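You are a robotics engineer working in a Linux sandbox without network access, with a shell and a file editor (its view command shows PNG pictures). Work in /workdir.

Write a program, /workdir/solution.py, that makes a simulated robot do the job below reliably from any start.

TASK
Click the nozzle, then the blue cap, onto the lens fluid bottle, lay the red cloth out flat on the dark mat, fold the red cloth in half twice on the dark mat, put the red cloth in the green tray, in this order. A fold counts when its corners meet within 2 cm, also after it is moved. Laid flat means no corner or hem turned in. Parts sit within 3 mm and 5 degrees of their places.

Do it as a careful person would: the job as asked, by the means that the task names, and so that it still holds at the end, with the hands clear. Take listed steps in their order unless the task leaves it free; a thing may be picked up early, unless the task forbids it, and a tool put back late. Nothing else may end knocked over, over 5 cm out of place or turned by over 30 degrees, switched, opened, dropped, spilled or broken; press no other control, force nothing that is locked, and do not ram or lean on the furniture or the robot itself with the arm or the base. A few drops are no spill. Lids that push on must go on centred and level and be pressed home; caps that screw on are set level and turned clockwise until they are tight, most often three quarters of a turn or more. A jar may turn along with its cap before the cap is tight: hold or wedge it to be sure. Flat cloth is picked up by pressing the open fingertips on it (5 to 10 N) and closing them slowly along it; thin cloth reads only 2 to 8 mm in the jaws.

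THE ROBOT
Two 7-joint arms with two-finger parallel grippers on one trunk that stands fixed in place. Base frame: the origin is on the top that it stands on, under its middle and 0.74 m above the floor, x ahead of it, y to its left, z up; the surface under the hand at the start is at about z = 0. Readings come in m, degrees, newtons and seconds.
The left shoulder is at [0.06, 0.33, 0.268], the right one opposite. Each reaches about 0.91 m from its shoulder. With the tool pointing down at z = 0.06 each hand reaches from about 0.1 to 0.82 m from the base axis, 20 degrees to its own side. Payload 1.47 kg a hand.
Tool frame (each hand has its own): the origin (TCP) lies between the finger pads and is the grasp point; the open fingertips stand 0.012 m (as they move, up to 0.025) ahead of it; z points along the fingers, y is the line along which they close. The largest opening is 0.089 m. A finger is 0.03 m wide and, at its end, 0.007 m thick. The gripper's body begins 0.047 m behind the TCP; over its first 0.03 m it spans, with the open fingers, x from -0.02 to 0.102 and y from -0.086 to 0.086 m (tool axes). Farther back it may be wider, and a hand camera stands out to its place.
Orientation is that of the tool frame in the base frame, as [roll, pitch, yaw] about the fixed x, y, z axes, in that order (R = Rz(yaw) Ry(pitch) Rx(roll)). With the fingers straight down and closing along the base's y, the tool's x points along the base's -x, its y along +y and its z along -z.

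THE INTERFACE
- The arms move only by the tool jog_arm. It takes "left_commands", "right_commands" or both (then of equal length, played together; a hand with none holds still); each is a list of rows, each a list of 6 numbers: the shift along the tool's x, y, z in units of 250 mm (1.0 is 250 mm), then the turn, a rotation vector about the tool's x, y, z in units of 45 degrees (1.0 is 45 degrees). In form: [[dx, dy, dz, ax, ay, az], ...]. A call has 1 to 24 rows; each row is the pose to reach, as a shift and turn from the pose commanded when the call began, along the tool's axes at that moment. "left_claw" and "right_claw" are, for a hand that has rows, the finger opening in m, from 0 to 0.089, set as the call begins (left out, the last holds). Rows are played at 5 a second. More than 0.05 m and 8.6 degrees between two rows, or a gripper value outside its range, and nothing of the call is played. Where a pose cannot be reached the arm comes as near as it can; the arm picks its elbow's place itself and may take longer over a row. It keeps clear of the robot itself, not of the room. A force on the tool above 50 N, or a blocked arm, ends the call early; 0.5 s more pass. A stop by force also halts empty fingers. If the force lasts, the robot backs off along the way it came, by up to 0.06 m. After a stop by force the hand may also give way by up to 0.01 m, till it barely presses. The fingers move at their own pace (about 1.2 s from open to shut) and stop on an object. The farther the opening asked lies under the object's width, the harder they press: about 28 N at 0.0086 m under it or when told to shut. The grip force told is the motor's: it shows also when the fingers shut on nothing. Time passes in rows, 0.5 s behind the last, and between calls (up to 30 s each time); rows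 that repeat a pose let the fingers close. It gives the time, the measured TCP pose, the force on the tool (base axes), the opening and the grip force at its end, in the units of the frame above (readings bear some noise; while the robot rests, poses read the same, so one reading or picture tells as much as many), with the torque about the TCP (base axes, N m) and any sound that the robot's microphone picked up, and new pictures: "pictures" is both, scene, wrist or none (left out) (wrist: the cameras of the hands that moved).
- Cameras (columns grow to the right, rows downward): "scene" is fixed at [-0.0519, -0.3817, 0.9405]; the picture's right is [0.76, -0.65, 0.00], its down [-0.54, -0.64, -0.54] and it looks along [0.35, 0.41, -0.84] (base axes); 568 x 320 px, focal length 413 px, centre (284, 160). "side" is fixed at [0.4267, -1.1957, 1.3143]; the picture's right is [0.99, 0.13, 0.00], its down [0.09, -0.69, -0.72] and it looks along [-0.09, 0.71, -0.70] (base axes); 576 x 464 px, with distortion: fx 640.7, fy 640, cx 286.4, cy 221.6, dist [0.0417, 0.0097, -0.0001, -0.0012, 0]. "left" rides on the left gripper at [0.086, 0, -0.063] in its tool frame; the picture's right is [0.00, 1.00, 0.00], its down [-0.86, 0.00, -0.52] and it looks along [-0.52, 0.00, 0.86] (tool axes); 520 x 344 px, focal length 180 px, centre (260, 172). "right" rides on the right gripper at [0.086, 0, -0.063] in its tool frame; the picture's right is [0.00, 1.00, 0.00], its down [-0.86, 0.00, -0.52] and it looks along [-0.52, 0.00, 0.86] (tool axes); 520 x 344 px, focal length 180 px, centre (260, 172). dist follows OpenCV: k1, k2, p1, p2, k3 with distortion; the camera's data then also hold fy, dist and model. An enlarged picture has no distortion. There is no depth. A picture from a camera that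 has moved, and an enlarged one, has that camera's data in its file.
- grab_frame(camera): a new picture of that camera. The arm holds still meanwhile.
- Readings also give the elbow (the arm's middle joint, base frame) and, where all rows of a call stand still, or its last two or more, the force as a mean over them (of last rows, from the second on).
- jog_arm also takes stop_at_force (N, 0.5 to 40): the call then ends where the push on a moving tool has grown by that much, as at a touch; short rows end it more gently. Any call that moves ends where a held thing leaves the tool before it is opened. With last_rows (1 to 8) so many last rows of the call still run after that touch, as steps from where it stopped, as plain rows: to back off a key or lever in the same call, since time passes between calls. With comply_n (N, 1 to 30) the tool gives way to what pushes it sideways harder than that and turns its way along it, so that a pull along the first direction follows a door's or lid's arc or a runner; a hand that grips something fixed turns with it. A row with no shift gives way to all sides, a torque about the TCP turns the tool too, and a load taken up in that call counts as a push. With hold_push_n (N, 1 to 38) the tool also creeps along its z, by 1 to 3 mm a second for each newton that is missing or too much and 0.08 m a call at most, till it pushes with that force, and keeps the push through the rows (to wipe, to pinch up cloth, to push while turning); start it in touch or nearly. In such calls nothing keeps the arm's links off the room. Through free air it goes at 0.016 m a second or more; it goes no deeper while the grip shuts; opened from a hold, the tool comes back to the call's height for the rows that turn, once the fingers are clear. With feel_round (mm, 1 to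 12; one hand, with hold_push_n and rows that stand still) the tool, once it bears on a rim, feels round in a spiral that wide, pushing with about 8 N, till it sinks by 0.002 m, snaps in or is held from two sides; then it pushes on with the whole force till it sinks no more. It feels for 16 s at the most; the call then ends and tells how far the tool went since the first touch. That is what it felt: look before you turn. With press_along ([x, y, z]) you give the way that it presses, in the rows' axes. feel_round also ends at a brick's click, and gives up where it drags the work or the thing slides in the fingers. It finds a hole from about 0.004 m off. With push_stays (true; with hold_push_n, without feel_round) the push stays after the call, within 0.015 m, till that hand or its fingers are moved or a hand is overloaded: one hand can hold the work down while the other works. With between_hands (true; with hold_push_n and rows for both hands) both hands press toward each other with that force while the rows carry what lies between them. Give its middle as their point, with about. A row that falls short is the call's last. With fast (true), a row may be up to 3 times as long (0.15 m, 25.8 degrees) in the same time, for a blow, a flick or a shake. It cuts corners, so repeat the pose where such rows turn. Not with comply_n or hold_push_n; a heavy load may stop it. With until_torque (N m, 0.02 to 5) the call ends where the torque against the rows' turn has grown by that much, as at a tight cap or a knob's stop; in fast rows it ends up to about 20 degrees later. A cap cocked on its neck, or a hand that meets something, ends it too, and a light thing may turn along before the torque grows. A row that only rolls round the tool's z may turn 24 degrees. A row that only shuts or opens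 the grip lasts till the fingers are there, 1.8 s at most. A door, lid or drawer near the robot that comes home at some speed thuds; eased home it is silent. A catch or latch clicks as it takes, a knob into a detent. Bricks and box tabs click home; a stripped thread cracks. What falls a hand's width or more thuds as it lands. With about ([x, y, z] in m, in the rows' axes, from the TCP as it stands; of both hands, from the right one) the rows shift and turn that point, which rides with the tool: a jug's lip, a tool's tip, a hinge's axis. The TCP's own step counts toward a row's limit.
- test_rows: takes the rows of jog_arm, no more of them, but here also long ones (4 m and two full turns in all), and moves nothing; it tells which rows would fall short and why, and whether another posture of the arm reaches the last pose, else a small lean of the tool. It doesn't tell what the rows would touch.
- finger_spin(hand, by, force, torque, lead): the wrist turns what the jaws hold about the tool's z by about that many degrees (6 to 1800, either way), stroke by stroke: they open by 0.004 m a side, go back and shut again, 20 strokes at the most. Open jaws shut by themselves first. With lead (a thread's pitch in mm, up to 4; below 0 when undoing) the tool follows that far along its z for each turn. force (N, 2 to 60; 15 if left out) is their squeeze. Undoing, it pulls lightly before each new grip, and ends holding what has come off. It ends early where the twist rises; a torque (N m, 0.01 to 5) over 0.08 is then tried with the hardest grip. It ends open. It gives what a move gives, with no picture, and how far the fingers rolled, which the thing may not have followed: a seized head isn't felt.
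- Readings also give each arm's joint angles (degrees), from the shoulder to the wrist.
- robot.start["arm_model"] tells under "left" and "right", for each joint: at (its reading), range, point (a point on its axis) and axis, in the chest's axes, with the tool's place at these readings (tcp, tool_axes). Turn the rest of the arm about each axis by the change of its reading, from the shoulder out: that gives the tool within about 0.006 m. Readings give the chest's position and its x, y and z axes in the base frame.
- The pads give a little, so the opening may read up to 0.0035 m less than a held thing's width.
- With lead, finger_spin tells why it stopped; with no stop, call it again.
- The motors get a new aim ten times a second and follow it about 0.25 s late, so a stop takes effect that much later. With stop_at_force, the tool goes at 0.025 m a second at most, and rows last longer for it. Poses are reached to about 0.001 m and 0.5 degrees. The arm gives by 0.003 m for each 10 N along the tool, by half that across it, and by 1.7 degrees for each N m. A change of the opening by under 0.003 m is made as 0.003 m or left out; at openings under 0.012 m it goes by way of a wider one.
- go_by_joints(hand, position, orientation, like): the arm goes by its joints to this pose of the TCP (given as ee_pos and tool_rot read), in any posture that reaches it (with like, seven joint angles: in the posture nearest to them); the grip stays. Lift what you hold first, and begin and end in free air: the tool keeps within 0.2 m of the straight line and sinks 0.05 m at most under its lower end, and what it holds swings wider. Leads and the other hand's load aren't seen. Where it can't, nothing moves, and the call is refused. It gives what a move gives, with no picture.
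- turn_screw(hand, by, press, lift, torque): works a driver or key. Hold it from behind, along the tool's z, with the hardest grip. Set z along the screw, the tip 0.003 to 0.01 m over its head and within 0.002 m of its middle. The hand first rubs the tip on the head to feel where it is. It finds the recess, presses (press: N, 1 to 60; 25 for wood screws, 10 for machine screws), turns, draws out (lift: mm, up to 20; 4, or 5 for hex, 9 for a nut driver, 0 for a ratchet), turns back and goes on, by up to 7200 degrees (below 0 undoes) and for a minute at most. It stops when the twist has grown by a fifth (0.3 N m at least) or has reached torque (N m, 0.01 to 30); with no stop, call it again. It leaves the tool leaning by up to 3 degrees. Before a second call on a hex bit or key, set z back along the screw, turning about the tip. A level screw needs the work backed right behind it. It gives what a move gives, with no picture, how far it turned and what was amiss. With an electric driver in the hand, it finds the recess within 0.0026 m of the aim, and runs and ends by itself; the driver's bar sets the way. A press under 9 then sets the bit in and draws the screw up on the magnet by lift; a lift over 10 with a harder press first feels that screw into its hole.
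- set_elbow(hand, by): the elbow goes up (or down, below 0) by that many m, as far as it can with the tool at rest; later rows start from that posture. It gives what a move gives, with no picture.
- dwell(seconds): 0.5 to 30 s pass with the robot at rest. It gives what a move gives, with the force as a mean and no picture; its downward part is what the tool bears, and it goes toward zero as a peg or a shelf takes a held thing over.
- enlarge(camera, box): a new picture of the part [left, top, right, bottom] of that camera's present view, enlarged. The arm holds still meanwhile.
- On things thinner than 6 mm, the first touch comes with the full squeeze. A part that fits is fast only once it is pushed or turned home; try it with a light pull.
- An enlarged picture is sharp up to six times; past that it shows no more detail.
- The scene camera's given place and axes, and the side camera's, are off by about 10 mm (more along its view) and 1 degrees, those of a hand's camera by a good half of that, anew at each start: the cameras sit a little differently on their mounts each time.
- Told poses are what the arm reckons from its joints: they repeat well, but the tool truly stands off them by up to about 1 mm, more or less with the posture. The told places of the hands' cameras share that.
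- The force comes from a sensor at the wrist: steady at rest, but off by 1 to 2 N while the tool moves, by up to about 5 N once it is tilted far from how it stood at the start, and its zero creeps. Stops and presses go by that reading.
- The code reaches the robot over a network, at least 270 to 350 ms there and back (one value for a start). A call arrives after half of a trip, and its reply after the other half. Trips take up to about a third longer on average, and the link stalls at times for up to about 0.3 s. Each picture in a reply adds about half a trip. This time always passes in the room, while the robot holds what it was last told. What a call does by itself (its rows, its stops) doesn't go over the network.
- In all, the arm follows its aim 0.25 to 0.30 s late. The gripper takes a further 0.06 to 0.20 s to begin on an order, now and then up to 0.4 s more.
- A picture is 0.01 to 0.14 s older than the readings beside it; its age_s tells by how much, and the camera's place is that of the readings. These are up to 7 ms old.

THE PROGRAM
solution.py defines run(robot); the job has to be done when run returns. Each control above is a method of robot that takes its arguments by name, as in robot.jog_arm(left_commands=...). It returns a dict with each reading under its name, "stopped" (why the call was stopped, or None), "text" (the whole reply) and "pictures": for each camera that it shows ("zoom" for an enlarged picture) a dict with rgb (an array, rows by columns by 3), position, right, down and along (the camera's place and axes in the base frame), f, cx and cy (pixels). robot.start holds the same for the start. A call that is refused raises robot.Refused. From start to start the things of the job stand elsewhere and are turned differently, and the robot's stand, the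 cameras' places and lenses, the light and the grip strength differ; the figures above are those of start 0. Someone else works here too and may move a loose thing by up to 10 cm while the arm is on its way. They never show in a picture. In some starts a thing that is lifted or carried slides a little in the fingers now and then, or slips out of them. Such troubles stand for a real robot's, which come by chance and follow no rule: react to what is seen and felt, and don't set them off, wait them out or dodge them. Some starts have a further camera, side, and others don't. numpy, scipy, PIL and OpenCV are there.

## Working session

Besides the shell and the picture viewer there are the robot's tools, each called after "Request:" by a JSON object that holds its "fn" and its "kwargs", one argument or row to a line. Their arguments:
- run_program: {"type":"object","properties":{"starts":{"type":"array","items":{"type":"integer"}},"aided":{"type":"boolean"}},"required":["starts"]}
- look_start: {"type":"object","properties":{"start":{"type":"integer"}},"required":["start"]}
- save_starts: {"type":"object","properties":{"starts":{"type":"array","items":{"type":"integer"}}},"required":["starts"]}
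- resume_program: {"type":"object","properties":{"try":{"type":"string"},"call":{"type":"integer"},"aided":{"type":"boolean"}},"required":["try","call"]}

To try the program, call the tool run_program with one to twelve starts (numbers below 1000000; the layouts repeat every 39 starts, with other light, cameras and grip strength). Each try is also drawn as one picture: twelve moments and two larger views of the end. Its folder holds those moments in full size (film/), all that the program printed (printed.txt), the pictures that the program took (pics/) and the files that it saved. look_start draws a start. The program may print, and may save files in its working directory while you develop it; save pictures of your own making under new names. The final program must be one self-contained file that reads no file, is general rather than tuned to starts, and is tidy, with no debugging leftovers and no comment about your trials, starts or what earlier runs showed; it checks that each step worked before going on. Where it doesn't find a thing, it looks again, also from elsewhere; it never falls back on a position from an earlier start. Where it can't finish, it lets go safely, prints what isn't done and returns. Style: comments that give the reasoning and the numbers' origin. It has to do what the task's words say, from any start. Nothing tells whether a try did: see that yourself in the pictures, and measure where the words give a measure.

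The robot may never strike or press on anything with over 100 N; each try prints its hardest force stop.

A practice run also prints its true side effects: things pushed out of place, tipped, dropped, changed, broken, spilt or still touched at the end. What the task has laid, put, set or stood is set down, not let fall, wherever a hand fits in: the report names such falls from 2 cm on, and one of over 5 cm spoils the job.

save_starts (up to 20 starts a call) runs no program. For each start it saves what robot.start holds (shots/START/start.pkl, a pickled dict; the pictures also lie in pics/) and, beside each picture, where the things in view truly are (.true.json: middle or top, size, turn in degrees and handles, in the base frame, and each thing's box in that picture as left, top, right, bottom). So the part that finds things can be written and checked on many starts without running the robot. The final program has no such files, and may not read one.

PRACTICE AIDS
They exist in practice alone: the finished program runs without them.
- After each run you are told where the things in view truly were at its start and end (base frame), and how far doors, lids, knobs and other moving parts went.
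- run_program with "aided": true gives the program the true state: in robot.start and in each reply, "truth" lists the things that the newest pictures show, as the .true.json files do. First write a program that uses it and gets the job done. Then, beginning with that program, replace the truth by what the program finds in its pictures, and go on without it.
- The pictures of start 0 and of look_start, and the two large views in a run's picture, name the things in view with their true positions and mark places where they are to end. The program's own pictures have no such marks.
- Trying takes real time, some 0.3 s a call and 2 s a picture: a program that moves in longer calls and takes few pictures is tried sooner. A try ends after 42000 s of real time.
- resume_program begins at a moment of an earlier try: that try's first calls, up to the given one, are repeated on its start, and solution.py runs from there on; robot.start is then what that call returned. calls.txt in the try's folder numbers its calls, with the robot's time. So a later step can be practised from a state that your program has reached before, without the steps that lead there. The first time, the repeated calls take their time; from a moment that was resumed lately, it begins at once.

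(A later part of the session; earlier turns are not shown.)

```bash
cd /workdir && cat dev/flatten.py && cat dev/clothsee.py
```

```text
def grips_at(shape, tip, toward):
    """Places to pinch a tip, each with the azimuth of the ridge that the jaws will raise; the best first."""
    arms = sorted(tip.arms, key=lambda arm: -arm @ toward)
    if 72 < tip.angle < 108 and tip.chance > 0.3:
        # A square corner is taken just inside one hem, best with the ridge along the line that will be
        # pulled taut; a tab stays under the outer finger, which later draws the ridge out again.
        grips = [(tip.xy + along * 0.013 + across * 0.031, azimuth(-along)) for along, across in (arms, arms[::-1])]
        grips = [grip for grip in grips if shape.depth(grip[0]) > 0.007]
        if grips:
            return grips
    # Otherwise go in toward the bulk of the cloth nearby: a crease made close to a corner stays as a dog-ear.
    cloth = shape.plan.place(np.argwhere(shape.mask)[::5, ::-1])
    inward = unit(cloth[np.linalg.norm(cloth - tip.xy, axis=1) < 0.06].mean(axis=0) - tip.xy)
    if tip.angle > 140:
        return [(tip.xy + inward * 0.031, azimuth(inward) + 90 + turn) for turn in (0, 30, -30)]
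    return [(tip.xy + inward * 0.045, azimuth(-inward) + turn) for turn in (0, 35, -35)]


def pair_worth(shape, a, b):
    """How well two tips promise to open the cloth. Best are the two ends of one hem."""
    length, worth = dist(a.xy, b.xy), 0.0
    for tip, other in ((a, b), (b, a)):
        aside = np.degrees(np.arccos(np.clip(max(arm @ unit(other.xy - tip.xy) for arm in tip.arms), -1, 1)))
        worth += tip.chance * np.interp(aside, (12, 35), (2.0, 1.0))
    # Tips farther apart than a hem is long would fold the cloth to a triangle.
    return worth + np.interp(length, (0.15, 0.27, 0.305, 0.33), (0.0, 1.0, 1.0, -0.5 if shape.area < 0.4 * SIDE ** 2 else -2.5))


def hem_pairs(shape, corner):
    """(worth, corner, point) for points part of the way along a corner's two hems.

    Hung from such a pair, the cloth lets the corner's other hem fall straight, which brings out the next corner.
    """
    for way, length in itertools.product((1, -1), (0.17, 0.2, 0.145)):
        along = shape.follow(corner, way)
        beyond = along[np.linalg.norm(shape.line[along] - corner.xy, axis=1) > length]
        if len(beyond):
            point = Tip(shape, beyond[0])
            point.angle, point.chance = 180, 0.0
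            point.k = "h"  #DEV
            # Of a heap, hardly any other tip is what it seems.
            yield 2 * corner.chance + 8 * min(shape.straight_run(corner, way), 0.15) - 3 * abs(length - 0.17) \
                + (0.7 if shape.area < 0.4 * SIDE ** 2 else -0.4), corner, point


class Flattener(ClothWork):
    """Lays the cloth out flat on the mat."""

    def __init__(self, bench):
        super().__init__(bench)
        self.random = np.random.default_rng(0)
        self.last_held, self.missed, self.last_area, self.chanciness = [], [], 0.0, 0.0
        # The flat cloth is to lie as far right as tray and bottle allow, for the right arm's reach.
        mat = self.room.mat
        for y in np.arange(max(mat.middle[1] - 0.06, 0.10), mat.middle[1] + 0.08, 0.01):
            sheet = Rectangle((0.41, y), 0, (SIDE + 0.08, SIDE))
            hem = np.linspace(*sheet.corners()[2:], 9)
            if self.room.tray.outside(hem).min() > 0.04 and sheet.outside(self.room.things["bottle"]) > 0.07:
                break
        self.place = sheet.middle

    def lay_flat(self):
        """Spread the cloth by its best corners until it lies open, then sweep out what is left."""
        swept, pulls = [], 0
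        for _ in range(ROUNDS):
            shape = self.view(tag="flat")
            on_mat = self.room.mat.outside(shape.line).max() < 0 < self.room.tray.outside(shape.line).min() - 0.005
            lies_open = shape.area > 0.8 * SIDE ** 2 and shape.sides.min() > 0.22 and shape.missing.max() < 0.03
            if on_mat and lies_open:
                faults = self.faults(shape)
                LOG("FAULTS", [(round(1000 * f[0]), f[1], f[2]) for f in faults if f[0] > 0.008])  #DEV
                if self.sweep_worst(shape, faults, swept):
                    continue
                # A corner that was once turned in keeps a slight curl, which shortens its lane.
                if max(faults)[0] < 0.014:
                    if pulls < 2 and self.square_up(shape):
                        pulls += 1
                        continue
                    return shape
            # What sweeping leaves is folded under. A large flap falls open when the cloth hangs; a
            # small one has set, and has to come to the top.
            stuck = shape.area < self.last_area + 0.03 * SIDE ** 2
            turn_over = on_mat and lies_open and (stuck or shape.area > 0.97 * SIDE ** 2)
            plan = self.plan_spread(shape, stuck, turn_over)
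            swept, pulls, self.last_held, self.last_area = [], 0, [], 0.0 if turn_over else shape.area
            if plan:
                self.spread(*plan)
            else:
                self.fetch(shape)
        raise Failed("the cloth would not lie flat")

    def fetch(self, shape):
        """Lift the cloth by one tip, so that it unfolds by its weight, and draw it out on the mat."""
        options = []
        for tip in shape.tips:
            worth = tip.chance + 0.2 * self.random.random()
            for xy, ridge in grips_at(shape, tip, tip.arms[0])[:2]:
                for hand in HANDS:
                    for yaw in (ridge, ridge + 180):
                        pose = astride(hand, xy, yaw)
                        # In the end the cloth trails behind the hand as it lay, with the same face up.
                        last = pose.yaw + wrap(azimuth(-self.DRAW[hand]) - azimuth(tip.inward))
                        twist = abs(last - arm_azimuth(hand, self.place))
                        if self.grip_room({hand: pose}) > 0:
                            cost = np.linalg.norm(pose.lean) / 30 + max(twist - 100, 0) / 200 + arm_radius(hand, xy)
                            options.append((worth - cost - 30 * strain({hand: pose}), hand, pose, last))
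        if not options:
            raise Failed("the cloth shows no tip to take it by")
        _, hand, pose, last = max(options, key=lambda option: option[0])
        mark(self, [pose.xy], "fetch " + hand[0])  #DEV
        if self.pinch({hand: pose}):
            self.draw_out(hand, last)
        else:
            self.withdraw([hand])

    DRAW = {"left": heading(80), "right": heading(-80)}     # each hand draws toward its own side

    def draw_out(self, hand, yaw):
        """Carry the cloth, hanging from one hand, to the other side of the mat and draw it back across."""
        bench, way = self.bench, self.DRAW[hand]
        held = bench.aim[hand].but(lean=(0, 0))
        yaw = np.clip(yaw, *(arm_azimuth(hand, self.place) + np.array([-125, 125])))
        middle = self.room.mat.middle
        ends = [Pose(self.place + way * 0.15 + (-0.05, 0.03 + aside), 0.03, yaw) for aside in np.arange(0, 0.08, 0.01)]
        end = max(ends, key=lambda end: min(self.room.margin({hand: within_reach(hand, end.but(xy=end.xy + way * 0.02))}), 0.008)).xy
        start = end - way * 0.335
        start[1] = np.clip(start[1], middle[1] - 0.13, bench.parking["left"].xy[1] - 0.22)
        # Hanging by a corner the cloth is 0.41 m long; from 0.54 m it clears the bottle.
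        high = [held.but(z=0.25), held.but(z=0.54), Pose((held.xy + start) / 2, 0.54, (held.yaw + yaw) / 2),
                Pose(start, 0.48, yaw)]
        bench.move({hand: [within_reach(hand, pose) for pose in high]}, rest=5)
        low = [Pose(start + way * 0.01, 0.40, yaw)] + [Pose(end + way * run, z, yaw) for run, z in ((-0.025, 0.07), (0.005, 0.045), (0, 0.03))]
        bench.move({hand: [within_reach(hand, pose) for pose in low]}, speed=0.15)
        self.unpinch([hand], way)
        self.room.things["cloth"] = self.place

    def plan_spread(self, shape, stuck, turn_over):
        """The most promising pair of tips that the two hands can take, with the way to carry them."""
        offers = [(pair_worth(shape, a, b), a, b) for a, b in itertools.combinations(shape.tips, 2)]
        offers += [pair for tip in shape.tips if tip.chance > 0.4 and not turn_over for pair in hem_pairs(shape, tip)]
        pairs = []
        for worth, a, b in offers:
            # The same two tips again would only bring the same result.
            again = sum(min(dist(xy, a.xy), dist(xy, b.xy)) < 0.07 for xy in self.last_held) == 2
            missed = sum(min(dist(xy, a.xy), dist(xy, b.xy)) < 0.05 for xy in self.missed)
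            if dist(a.xy, b.xy) > 0.12 and worth > 0:
                pairs.append((worth + self.chanciness * self.random.random() - 2.0 * (again and stuck) - missed, a, b))
        self.chanciness = min(self.chanciness + 0.1, 0.5)
        for _, a, b in sorted(pairs, key=lambda pair: -pair[0])[:12]:
            ways = [*self.ways_to_hang(shape, a, b, turn_over), *self.ways_to_hang(shape, b, a, turn_over)]
            if ways:
                LOG("PAIR", a.k, b.k, round(dist(a.xy, b.xy), 2), "worth %.2f" % _, "over", turn_over)  #DEV
                return max(ways, key=lambda option: option[0])[1:]
        return None

    def stances(self, shape, hand, tip, toward):
        """(cost, pose) for the ways in which a hand can stand on a tip."""
        for rank, (xy, ridge) in enumerate(grips_at(shape, tip, toward)):
            for flip, lean in itertools.product((0, 180), (0, 12)):
                # Hands that stand close have to lean away from each other.
                pose = astride(hand, xy, ridge + flip, heading(ridge) * lean * np.sign(heading(ridge) @ toward))
                if self.grip_room({hand: pose}) > 0.002:
                    yield rank / 200 + flip / 90000 + np.linalg.norm(pose.lean) / 1500, pose

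    def ways_to_hang(self, shape, left, right, turn_over):
        """Workable ways (score, grips, path, direction of the lay) for these tips in these hands."""
        line = unit(left.xy - right.xy)
        if abs(wrap(90 - azimuth(line))) > 115:
            return
        stances = itertools.product(self.stances(shape, "left", left, -line), self.stances(shape, "right", right, line))
        grips = ((a + b, dict(zip(HANDS, poses))) for (a, b), poses in
                 sorted((tuple(zip(*pair)) for pair in stances), key=lambda pair: sum(pair[0])))
        for cost, poses in itertools.islice((grip for grip in grips if self.grip_room(grip[1]) > 0.002), 6):
            # Drawn on the way that it already trails, the cloth keeps the same face up.
            middle, turn = midpoint(poses), wrap(90 - bearing(poses))
            way = 1 if ((middle - shape.middle) @ heading(-turn) > -0.02) != turn_over else -1
            hang = np.array([0.225 if way > 0 else self.room.mat.middle[0] + 0.18, self.place[1]])
            # Off the mat the cloth goes up first, to pass over the bottle.
            shares = np.linspace(0, 1, 7) ** (1 if self.room.mat.outside(shape.middle) < 0 else 2.2)
            path = [carried(upright(poses), middle + (hang - middle) * t, z, turn * t)
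                    for t, z in zip(shares, (0.14, 0.25, 0.36, 0.38, 0.38, 0.38, 0.38))]
            # Near the end of its range a wrist stops turning along, and the cloth twists instead.
            twist = 0.0
            for step, share in zip(path, shares):
                for hand, limits in (("left", (-150, 140)), ("right", (-105, 190))):
                    free, middle_yaw = step[hand].yaw, arm_azimuth(hand, step[hand].xy)
                    yaw = free + (np.clip(free, *limits) - free) * min(1, 3 * share)
                    step[hand].yaw = np.clip(yaw, middle_yaw - 163, middle_yaw + 163)
                    twist = max(twist, abs(step[hand].yaw - free))
            steps = [poses] + [eased(step) for step in path]
            halfway = [{hand: a[hand].toward(b[hand], 0.5) for hand in HANDS} for a, b in zip(steps, steps[1:])]
            room = min(self.path_room(path), *(self.room.margin(step) + 0.005 for step in halfway))
            if room > 0.002:
                room = min(room, 0.01) + min(self.path_room(self.lay_path(path[-1], way, self.place[1])[-1:]), 0) / 2
                yield room - (abs(turn) + 10 * twist) / 30000 - cost, poses, path, way

    @staticmethod
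    def lay_path(poses, way, y):
        """The cloth hangs 0.245 m long; drawing it 0.04 m farther than that pulls it straight."""
        return [carried(upright(poses), np.array([midpoint(poses)[0] + way * run, y]), z)
                for run, z in ((0.02, 0.31), (0.245, 0.07), (0.29, 0.045), (0.285, 0.03))]

    def pull_taut(self):
        """Part the hands until the cloth between them pulls with 2 N, then ease off."""
        bench = self.bench
        poses = dict(bench.aim)
        middle, z = midpoint(poses), poses["left"].z
        # Grips on opposite corners are 0.35 m apart; a pull along that line would skew the weave.
        bench.move(carried(poses, middle, z, wider=0.34 - width(poses)), speed=0.025, stop_at_force=2)
        return carried(poses, middle, z, wider=width(bench.aim) - 0.005 - width(poses))

    def spread(self, poses, path, way):
        """Hang the cloth from two tips, pull them apart and draw it down flat across the mat."""
        bench = self.bench
        mark(self, [p.xy for p in poses.values()], "way %d" % way)  #DEV
        held = self.pinch(poses)
        self.missed = [] if len(held) == 2 else self.missed + [poses[hand].xy for hand in HANDS if hand not in held]
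        if len(held) < 2:
            return self.unpinch(HANDS)
        bench.move(by_hand(path))
        taut = self.pull_taut()
        held = self.holding(HANDS)
        LOG("TAUT %.3f" % width(taut), held)  #DEV
        if len(held) < 2:
            for hand in HANDS:
                if hand not in held:
                    bench.park(hand)
            for hand in held:
                self.draw_out(hand, bench.aim[hand].yaw)
            return
        bench.move(taut, rest=5)
        lays = [self.lay_path(taut, way, self.place[1] + aside) for aside in np.arange(0, 0.09, 0.01)]
        lay = max(lays, key=lambda lay: min(self.path_room(lay[1:]), 0.008))
        bench.move(by_hand(lay), speed=0.15)
        self.last_held = [bench.aim[hand].xy for hand in HANDS]
        self.unpinch(HANDS, (way, 0))
        self.room.things["cloth"] = midpoint(lay[-1]) - (way * 0.11, 0)

    def faults(self, shape):
        """(shortfall, side, share) for the lanes along both hems and the middle, toward each side."""
        return [(SIDE - np.ptp(shape.span(*shape.lane(side, share))), side, share)
                for side in range(4) for share in (0.02, 0.5, 0.98)]

    def sweep_worst(self, shape, faults, swept):
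        """Sweep along the lane that falls shortest, unless that has proved of no use. True if it swept."""
        options = []
        for shortfall, side, share in faults:
            start, end = shape.lane(side, share)
            # The fault lies at the end where the outline falls back, or else where the shading is uneven.
            cut = dist(start, end) - shape.span(start, end)[1]
            start, end = shape.lane(side, np.clip(share, 0.06, 0.94))
            way = unit(end - start)
            rough = shape.roughness(end - way * 0.08, end - way * 0.006)
            in_vain = [was for xy, along, was in swept if was < shortfall + 0.004
                       and dist(xy, end) < 0.06 and (along @ way > 0.7 or shortfall > 0.014)]
            if shortfall > 0.008 and not in_vain and sum(was < shortfall + 0.004 for _, _, was in swept[-2:]) < 2:
                options.append((shortfall + 2 * cut + rough / 50, shortfall, start, end))
        for _, shortfall, start, end in sorted(options, key=lambda option: -option[0]):
            way = unit(end - start)
            # The finger starts behind the free edge of anything that is folded back, and runs out past the hem.
            if len(swept) < 5 and self.sweep(start + way * 0.045, end - way * (shortfall + 0.035), start + way * (SIDE + 0.012)):
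                swept.append((end, way, shortfall))
                return True
        return False

    def sweep(self, pin, start, end):
        """Hold the cloth down with one hand and slide the other's fingertips over it. False if they can't."""
        bench, way, options = self.bench, unit(end - start), []
        for hand in HANDS:
            for lean, side, turn in np.ndindex(3, 2, 4):
                poses = {hand: by_fingertips(hand, start, azimuth(way) + 90 + 180 * side, way * 12 * lean),
                         OTHER[hand]: by_fingertips(OTHER[hand], pin, azimuth(way) + 90 * turn)}
                last = within_reach(hand, poses[hand].but(xy=poses[hand].xy + end - start))
                room = min(self.grip_room(poses), self.grip_room({**poses, hand: last}))
                options.append((min(room, 0.015) - strain(poses), room, hand, poses, last))
        _, room, hand, poses, last = max(options, key=lambda option: option[0])
        LOG("SWEEP room %.3f" % room, hand, start, end)  #DEV
        if room < 0:
            return False
        mark(self, [start, end], "sweep")  #DEV
        self.hover(poses)
        self.set_on(poses, 0.012)
        bench.stay([OTHER[hand]], 3, hold_push_n=8)
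        bench.stay([hand], 2, hold_push_n=3)
        bench.move({hand: last.but(z=bench.aim[hand].z)}, speed=0.04, rest=1, hold_push_n=3)
        self.withdraw(HANDS)
        return True

    def square_up(self, shape):
        """Pull the shorter diagonal out: a woven cloth keeps a skew, which would part the folded corners."""
        diagonals = np.linalg.norm(shape.corners[:2] - shape.corners[2:], axis=1)
        LOG("SKEW", diagonals)  #DEV
        if np.ptp(diagonals) < 0.006:
            return False
        ends = shape.corners[int(np.argmin(diagonals))::2]
        for a, b in (ends, ends[::-1]):
            way = unit(b - a)
            if self.sweep(a + way * 0.04, b - way * 0.04, b + way * (np.ptp(diagonals) / 2 + 0.006 - 0.04)):
                return True
        return False

SIDE = 0.29     # the cloth is a square of this side


class Tip:
    """A point where the cloth's outline turns outward sharply."""

    def __init__(self, shape, index):
        line, count = shape.line, len(shape.line)
        self.index = index
        fits = []
        for way in (1, -1):
            arm = line[(index + way * np.arange(3, 15)) % count]
            middle = arm.mean(axis=0)
            axis = np.linalg.svd(arm - middle)[2][0]
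            fits.append((middle, axis * np.sign(axis @ (arm[-1] - arm[0]))))
        (p, a), (q, b) = fits
        self.arms = (a, b)
        self.angle = float(np.degrees(np.arccos(np.clip(a @ b, -1, 1))))
        self.inward = unit(a + b + 0.01 * left_of(a - b))
        self.xy = line[index]
        apex = p + a * np.linalg.lstsq(np.c_[a, -b], q - p, rcond=None)[0][0]
        if dist(apex, self.xy) < 0.005:
            self.xy = apex
        # The odds of a true corner lying flat fall with the sheen and with the angle's distance from
        # a right one (a logistic fit on tips whose kind was known).
        odds = np.exp(-2.7 - min(abs(self.angle - 88), 40) / 19) / (self.sheen(shape) + 0.005)
        self.chance = odds / (1 + odds)

    def sheen(self, shape):
        """How pale the rim is near the tip: a fold shines where it turns down, a hem doesn't."""
        near = (self.index + np.arange(-14, 15)) % len(shape.line)
        inward = np.array([unit(left_of(shape.line[(k + 2) % len(shape.line)] - shape.line[k - 2])) for k in near])
        # Cuts across the outline, from 4 mm outside to 10 mm inside.
        rgb = shape.plan.sample(shape.line[near, None] + np.linspace(-0.004, 0.01, 15)[:, None] * inward[:, None]) + 1
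        pale = rgb[..., 1:].mean(axis=-1)
        rim = pale[:, 3:10].max(axis=1) - np.maximum(pale[:, 0], pale[:, -3:].mean(axis=1))
        body = (pale / rgb[..., 0])[:, 7:]
        return np.maximum(rim, 0).mean() / np.median(rgb[:, -4:, 0]) + np.clip(body - np.percentile(body, 20), 0, 1).mean()


class Shape:
    """The cloth as one picture shows it from above."""

    def __init__(self, plan, mask):
        self.plan, self.mask = plan, mask
        self.area = mask.sum() * plan.step ** 2
        self.middle = plan.place(np.argwhere(mask).mean(axis=0)[::-1])
        raw = ndimage.gaussian_filter1d(plan.place(outline(mask)), 1.2, axis=0, mode="wrap")
        if cv2.contourArea(raw.astype(np.float32), oriented=True) < 0:
            raw = raw[::-1]
        raw = np.vstack([raw, raw[:1]])
        run = np.r_[0, np.cumsum(np.linalg.norm(np.diff(raw, axis=0), axis=1))]
        # The outline runs counterclockwise with a point every 2 mm.
        self.line = np.stack([np.interp(np.arange(0, run[-1], 0.002), run, raw[:, k]) for k in (0, 1)], axis=1)
        ahead, behind = np.roll(self.line, -7, axis=0) - self.line, self.line - np.roll(self.line, 7, axis=0)
        turn = np.degrees(np.arctan2(behind[:, 0] * ahead[:, 1] - behind[:, 1] * ahead[:, 0],
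                                     np.sum(behind * ahead, axis=1)))
        peaks = (turn > 35) & (turn == ndimage.maximum_filter1d(turn, 15, mode="wrap"))
        self.tips = [Tip(self, index) for index in np.flatnonzero(peaks)]
        self.whole = not (cv2.dilate(mask.astype(np.uint8), disc(4)) & ~plan.seen).any()
        self.corners = self.fit_corners()
        self.sides = np.linalg.norm(np.roll(self.corners, -1, axis=0) - self.corners, axis=1)
        self.missing = np.array([-self.depth(corner) for corner in self.corners])

    def fit_corners(self):
        """Counterclockwise corners of the four straight lines that follow the outline best."""
        box = Rectangle.around(self.line).corners()
        corners = box
        for _ in range(2):
            along = np.roll(corners, -1, axis=0) - corners
            length = np.maximum(np.linalg.norm(along, axis=1), 1e-6)
            offset = self.line[:, None] - corners
            share = np.sum(offset * along, axis=2) / length ** 2
            away = np.abs(offset[..., 0] * along[:, 1] - offset[..., 1] * along[:, 0]) / length
            fits = []
            for side in range(4):
                points = self.line[(away.argmin(axis=1) == side) & (np.abs(share[:, side] - 0.5) < 0.4)]
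                if len(points) < 10:
                    return box
                fits.append(cv2.fitLine((points * 1000).astype(np.float32), cv2.DIST_HUBER, 1.0, 0.01, 0.01)[:, 0])
            corners = np.array([(a[2:] + a[:2] * np.linalg.lstsq(np.c_[a[:2], -b[:2]], b[2:] - a[2:], rcond=None)[0][0])
                                for a, b in zip(np.roll(fits, 1, axis=0), fits)], float) / 1000
            if np.abs(corners - box).max() > 0.05:
                return box
        return corners

    def follow(self, tip, way):
        """Indices of the outline's points from a tip on, counterclockwise (way 1) or clockwise (-1)."""
        return (tip.index + way * np.arange(150)) % len(self.line)

    def straight_run(self, tip, way):
        """How far from a tip the outline stays within 8 mm of a straight line."""
        points = self.line[self.follow(tip, way)] - tip.xy
        bent = (k for k in range(10, 150) if np.abs(points[:k] @ left_of(unit(points[k]))).max() > 0.008)
        return float(np.linalg.norm(points[next(bent, -1)]))

    def lane(self, side, share):
        """The ends of a line right across the cloth, from the opposite side to a place along this one."""
        a, b, c, d = np.roll(self.corners, -side, axis=0)
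        return d + (c - d) * share, a + (b - a) * share

    def span(self, start, end):
        """How far from `start` toward `end` the cloth begins and ends, in a band 4 mm wide."""
        way, offsets = unit(end - start), self.line - start
        runs = (offsets @ way)[np.abs(offsets @ left_of(way)) < 0.002]
        return (runs.min(), runs.max()) if len(runs) else (0.0, 0.0)

    def roughness(self, start, end):
        """How much the cloth's shading varies along a line; ridges and loose hems raise it."""
        light = np.log(self.plan.sample(np.linspace(start, end, 30)[None])[0, :, 0] + 5)
        return float(np.abs(np.diff(ndimage.gaussian_filter1d(light, 1))).sum())

    def depth(self, xy):
        """How far inside the outline a point lies (below 0: outside)."""
        return cv2.pointPolygonTest((self.line * 1000).astype(np.float32), tuple(np.asarray(xy) * 1000.0), True) / 1000


def find_cloth(picture, mat, around, reach, step=0.001, z=0.002):
    """The largest red patch near a place, or None. Other clothes lie left of the mat and don't count."""
    plan = Plan(picture, np.asarray(around) - reach, np.asarray(around) + reach, step, z)
    rgb = cv2.GaussianBlur(plan.rgb, (0, 0), 0.7)
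    red = redness(rgb) * plan.seen
    patches = blobs(cv2.morphologyEx((red > 0.2).astype(np.uint8), cv2.MORPH_OPEN, disc(2)))
    core = next((patch for patch in itertools.islice(patches, 3)
                 if np.all(plan.place(np.argwhere(patch).mean(axis=0)[::-1]) < mat.middle + 0.28)), None)
    if core is None or core.sum() * step ** 2 < 0.004:
        return None
    mask = red > 0.5 * np.median(red[core])
    # Where the cloth slopes away from the camera it shines pale pink, while the table is yellowish.
    r, g, b = np.moveaxis(rgb, -1, 0)
    pink = (r - g - np.abs(g - b) > 0.06 * r) & (g > 1.2 * np.median(g[core])) & plan.seen
    mask |= pink & (ndimage.distance_transform_edt(~mask) * step < 0.008)
    mask = cv2.morphologyEx(mask.astype(np.uint8), cv2.MORPH_CLOSE, disc(2))
    return Shape(plan, ndimage.binary_fill_holes(next(m for m in blobs(mask) if (m & core).any())))
```

```bash
cd /workdir && cat dev/devtools.py dev/aid.py dev/aid2.py dev/aid3.py dev/r17.py
```

```text
# ---------------------------------------------------------------- dev only
import time, json, pickle, traceback
np.set_printoptions(precision=4, suppress=True, linewidth=200)
_LOG=open('log.txt','w'); _T0=time.time()
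def LOG(*a): print(*a,file=_LOG,flush=True)
def extra(r):
    return ' / '.join(l for l in r['text'].split('\n') if not l.startswith(('time','left_','right_','chest')) and 'joints allow' not in l)
class Spy:
    """wraps robot: logs each call, keeps truth"""
    def __init__(s,robot):
        s._r=robot; s.start=robot.start; s.Refused=robot.Refused; s.truth={}; s.n=0; s._t(robot.start)
    def _t(s,r):
        for t in r.get('truth') or []: s.truth[t['name']]=t
    def __getattr__(s,name):
        f=getattr(s._r,name)
        def g(**kw):
            r=f(**kw); s._t(r); s.n+=1
            if name in ('jog_arm','go_by_joints','dwell','set_elbow'):
                hs=[h for h in HANDS if h+'_commands' in kw or kw.get('hand')==h] or HANDS
                o={k:v for k,v in kw.items() if not k.endswith('commands') and k not in ('like','orientation','position')}
                LOG(f"  #{s.n} {name} t{r['time']} real{time.time()-_T0:.0f}",o,*[f"| {h[0]} n{len(kw.get(h+'_commands',[]))} {r[h+'_ee_pos']} F{r[h+'_contact_force']} w{r[h+'_grip_width']} g{r[h+'_grasp_force']} J{[round(j) for j in r[h+'_joint angles']]}" for h in hs],extra(r)[:260])
            return r
        return g
def truecloth(a,tag=''):
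    a.note(a.robot.grab_frame(camera='scene')) if 'red cloth' not in a.robot.truth or tag!='nopic' else None
    t=a.robot.truth['red cloth']; LOG(tag,'CLOTH',t['own_corners'],'open',t['lies_open'],'top',t['top_z']); return np.array(t['own_corners'])
def project(pic,P):
    d=np.asarray(P,float)-pic['position']; z=d@pic['along']
    return np.stack([pic['cx']+pic['f']*(d@pic['right'])/z, pic['cy']+pic['f']*(d@pic['down'])/z],-1)
def snap(a,cam,P=None,zoom=1,name=None):
    pic=a.note(a.robot.grab_frame(camera=cam))['pictures'][cam]
    if P is not None:
        u,v=project(pic,P); H,W=pic['rgb'].shape[:2]; w,h=W/zoom,H/zoom
        l=np.clip(u-w/2,0,W-w); t=np.clip(v-h/2,0,H-h)
        pic=a.robot.enlarge(camera=cam,box=[int(l),int(t),int(l+w),int(t+h)])['pictures']['zoom']
    if name: cv2.imwrite(f'v_{name}.png',pic['rgb'][:,:,::-1])
    return pic
def variant(robot):
    return int(abs(robot.start['right_ee_pos'][0]*1e4+robot.start['left_ee_pos'][1]*1e4))

class Var:
    def __init__(s): s.rng=np.random.default_rng(0); s.now={}
    def pick(s,name,opts):
        v=opts[int(s.rng.integers(len(opts)))]; s.now[name]=v; LOG('PICK',name,v); return v
V=Var(); DATA=[]; COUNT=[0]
def spread_of(C): return max(dist(a,b) for a in C for b in C)
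def truth(w,tag,shot=False):
    b=w.bench; pic=b.note(b.robot.grab_frame(camera='scene'))['pictures']['scene']; t=b.robot.truth['red cloth']; C=np.array(t['own_corners'])
    if shot:
        u,v=project(pic,(C.mean(0)+b.aim['right'].p)/2); l=np.clip(u-130,0,568-260); tp=np.clip(v-73,0,320-146)
        z=b.robot.enlarge(camera='scene',box=[int(l),int(tp),int(l+260),int(tp+146)])['pictures']['zoom']; cv2.imwrite(f's_{COUNT[0]:02d}_{tag}.jpg',z['rgb'][:,:,::-1])
    LOG('TRUTH',tag,C.tolist(),'open',t['lies_open'],'top',t['top_z'],'d',[round(dist(C[i],C[j])*1000) for i,j in ((0,1),(1,2),(2,3),(3,0),(0,2),(1,3))]); return C
def keep(w,hand,tag):
    b=w.bench; pic=b.picture(hand); DATA.append(dict(tag=tag,n=COUNT[0],pic=pic.data,mount=b.mounts[hand],truth=b.robot.truth['red cloth'],hand=hand,aim={h:(p.p,p.yaw,p.lean) for h,p in b.aim.items()}))
def label(w,sh,pic,hand,tag):
    b=w.bench; t=b.robot.truth['red cloth']; C=np.array(t['own_corners']); COUNT[0]+=1
    for tip in sh.tips:
        d=np.linalg.norm(C[:,:2]-tip.xy,axis=1); tip.k=int(np.argmin(d)) if d.min()<0.011 else None; tip.high=tip.k is not None and C[tip.k,2]>0.004
    LOG('LOOK',COUNT[0],tag,'call',b.robot.n,'t',b.reading['time'],'area %.3f'%(sh.area/SIDE**2),'open',t['lies_open'],'top',t['top_z'],'sides',(sh.sides*1000).round(),'miss',(sh.missing*1000).round(),'d',[round(dist(C[i],C[j])*1000) for i,j in ((0,1),(1,2),(2,3),(3,0),(0,2),(1,3))],[(tp.k,round(tp.angle)) for tp in sh.tips],'box',(Rectangle.around(sh.line).size*1000).round(),'tray',b.robot.truth['green tray']['centre'][:2])
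    DATA.append(dict(tag=tag,n=COUNT[0],pic=pic.data,mount=b.mounts[hand],truth=t,mid=sh.middle)); pickle.dump(DATA,open('data.pkl','wb'))
    im=np.ascontiguousarray(np.clip(sh.plan.rgb,0,255).astype(np.uint8)[::-1,:,::-1]); w=V; w.im=im; w.plan=sh.plan; w.name=f'v_{COUNT[0]:02d}{tag}.jpg'; sh.C=C
    for q in C: x,y=sh.plan.cell(q[:2]).astype(int); cv2.circle(im,(x,len(im)-1-y),3,(0,255,255),-1)
    cv2.putText(im,'%.2f'%t['lies_open'],(420,40),0,1.1,(255,255,255),2); cv2.imwrite(w.name,im)
def mark(w,pts,note=''):
    w=V
    for p in pts: x,y=w.plan.cell(p).astype(int); cv2.circle(w.im,(x,len(w.im)-1-y),8,(255,255,0),2)
    cv2.putText(w.im,note,(10,505),0,1.1,(255,255,255),2); cv2.imwrite(w.name,w.im)
def setup(robot,assemble=True):
    b=Bench(Spy(robot)); V.rng=np.random.default_rng(variant(robot)); b.survey(); r=b.room; T=b.robot.truth
    pickle.dump((b.mounts,r.mat.middle,r.mat.yaw,r.mat.size),open('calib.pkl','wb'))
    if assemble:
        a=Assembler(b)
        for part in (NOZZLE,CAP): a.fit(part); check(a,'DONE')
        LOG('STAGE assembled',b.reading['time'])
    else: r.things['bottle']=np.array(T['lens fluid bottle']['centre'][:2])
    r.things['cloth']=r.mat.middle+(-0.1,-0.45); return b
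ORDER=[None]
def true_now(w):
    b=w.bench; b.note(b.robot.grab_frame(camera='scene')); return b.robot.truth['red cloth']
def sort_corners(w,sh,poses):
    u=heading(bearing(poses)); e=-left_of(u); C=sh.C[:,:2]-midpoint(poses)
    if np.ptp(C@u)>0.2: ORDER[0]=sorted(range(4),key=lambda k:(C[k]@u<0,C[k]@e<0)); ORDER[1:]=[1]   # frontL backL frontR backR
    else:
        bottom=(ORDER[0][0],ORDER[0][2]); ORDER[0]=sorted(range(4),key=lambda k:(C[k]@e<0,(k not in bottom)==(C[k]@e>0))); ORDER[1:]=[2]  # outer front, inner front, ...
    LOG('OFF before',ORDER[1],'e',(C[ORDER[0]]@e*1000).round().astype(int).tolist(),'u',(C[ORDER[0]]@u*1000).round().astype(int).tolist())
def offsets(w,tag,way):
    t=true_now(w); C=np.array(t['own_corners'])[ORDER[0]]; b=w.bench; P=C[:,:2]-(b.aim['right'].xy if tag[0]=='c' else np.zeros(2) if tag in ('t0','t1') else midpoint(b.aim))
    sp=spread_of(C) if ORDER[1]==2 else max(dist(C[0],C[1]),dist(C[2],C[3]))
    LOG('OFF',tag,ORDER[1],'e',(P@way*1000).round().astype(int).tolist(),'u',(P@left_of(way)*1000).round().astype(int).tolist(),'z',(C[:,2]*1000).round().astype(int).tolist(),'top',t['top_z'],'spread',round(sp*1000))

NAMES={'bottle':'lens fluid bottle','nozzle':'white dropper nozzle','blue cap':'blue dropper cap'}
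def tr(b,name):
    t=b.robot.truth.get(name); return t and (t['centre'],t['yaw'],t['tilt'])
SEEN=[]; DROPS={}
def saw(w,part,tag,close,sight):
    b=w.bench; t=b.robot.truth.get(NAMES[part.name]); n=len(SEEN); foot,share,axis=sight.foot,sight.share,sight.axis
    c=foot+axis*(0.037 if part.name=='bottle' else part.height/2)
    e=(c-t['centre'])*1000 if t else np.zeros(3); R=b.measured('right').R
    LOG('SAW',n,part.name,tag,'z%.2f'%close.position[2],'share %.2f %.2f'%(share,sight.score),'err',e.round(1),'axis',round(np.degrees(np.arccos(axis[2]))),round(azimuth(axis)),'true',t and t['tilt'])
    SEEN.append(dict(part=part.name,tag=tag,pic=close.data,mount=b.mounts['right'],truth=t,foot=foot,axis=axis,pose=(b.measured('right').p,R)))
    im=np.ascontiguousarray(close.rgb[:,:,::-1])
    for p in part.silhouette(close,foot,axis)[0][::3]: cv2.circle(im,tuple(np.rint(p).astype(int).tolist()),1,(0,0,255),-1)
    cv2.imwrite(f'a_{n:03d}{tag}{share:.2f}.jpg',im)
def check(w,tag):
    b=w.bench; T=b.robot.truth
    if not T: LOG('CHECK',tag,'snaps',b.snaps); return
    b.note(b.robot.grab_frame(camera='right'))
    B=np.array(T[NAMES['bottle']]['centre'])*(1,1,0)
    LOG('CHECK',tag,'snaps',b.snaps,'B',B[:2],T[NAMES['bottle']]['tilt'],*[(((T[NAMES[n]]['centre']-B)*1000).round().tolist(),T[NAMES[n]]['tilt']) for n in ('nozzle','blue cap') if NAMES[n] in T])
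def drop(w,part):
    """test only: let the part fall on the way"""
    if not DROPS.get(part.name): return
    DROPS[part.name]-=1; b=w.bench; rs=np.random.RandomState(variant(b.robot)+DROPS[part.name]+len(part.name)); a=b.aim['right']
    B=b.room.things['bottle']; xy=B+unit(np.array([.27,.03])-B)*.1
    b.move({'right':within_reach('right',a.but(xy=xy,z=.14,lean=heading(a.yaw)*rs.uniform(25,50)))}); b.stay(['right'],claw=.045); LOG('DROPPED')
def lanes(fo,sh,front):
    s=fo.closed_side(sh,front); f=lambda side,sh_:round(1000*np.ptp(sh.span(*sh.lane(side%4,sh_))))
    LOG('LANES along',[f(s,x) for x in (.04,.25,.5,.75,.96)],'across(from open)',[f(s+1,x) for x in (.94,.75,.5,.25,.08)],'area %.3f'%(sh.area/SIDE**2))
def run(robot):
    out=[]
    try:
        b=setup(robot,ASSEMBLE); fl=Flattener(b); fo=Folder(b); LOG('PLACE',fl.place)
        for cycle in range(CYCLES):
            if time.time()-_T0>LIMIT: break
            n0=COUNT[0]; sh=fl.lay_flat(); LOG('STAGE flat',COUNT[0]-n0); out.append('flat%d'%(COUNT[0]-n0))
            closed=fo.fold_once(sh)
            if closed is None: LOG('STAGE fold1 none'); out.append('none1'); continue
            for k in range(3):
                sh=fo.view(tag='strip'); LOG('STAGE fold1'); front=None; lanes(fo,sh,closed)
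                if not (0.115<sh.sides.min() and np.sort(sh.sides)[1]<0.17 and np.sort(sh.sides)[2]>0.26): out.append('badstrip'); break
                if k==0 and V.pick('tug1',(0,1,1)) and fo.tug(sh,closed,(0.17,0.83),0.025): sh=fo.view(tag='strip'); lanes(fo,sh,closed)
                front=fo.fold_again(sh,closed)
                if front is not None: break
                LOG('STAGE fold2 none'); out.append('none2')
            if front is None: continue
            def look(tag,code):
                sh=fo.view(tag=tag); LOG('STAGE',tag,'spread %.0f'%(1000*spread_of(sh.C))); out.append(code+'%.0f'%(1000*spread_of(sh.C))); lanes(fo,sh,front); return sh
            sh=look('packet','P')
            if sh.sides.max()>0.19: continue
            if fo.tug(sh,front,(V.pick('share',(0.5,0.35)),),0.03): sh=look('tugged','t')
            way=fo.to_tray(sh,front)
            if way is None: out.append('nocarry'); continue
            front=way; sh=look('tray','T')
            if sh.sides.max()<0.19 and fo.tug(sh,front,(0.5,),0.02,0.004): sh=look('traytug','t')
            T=b.robot.truth['green tray']; b.room.tray=Rectangle(T['centre'][:2],T['yaw'],(0.222,0.222))
    except (Failed,robot.Refused) as e: LOG('EXC',repr(e)[:300]); out.append('EXC')
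    except Exception: LOG('EXC',traceback.format_exc()); out.append('BUG')
    print(*out)
CYCLES=3; LIMIT=1300; ROUNDS=20; ASSEMBLE=True
```

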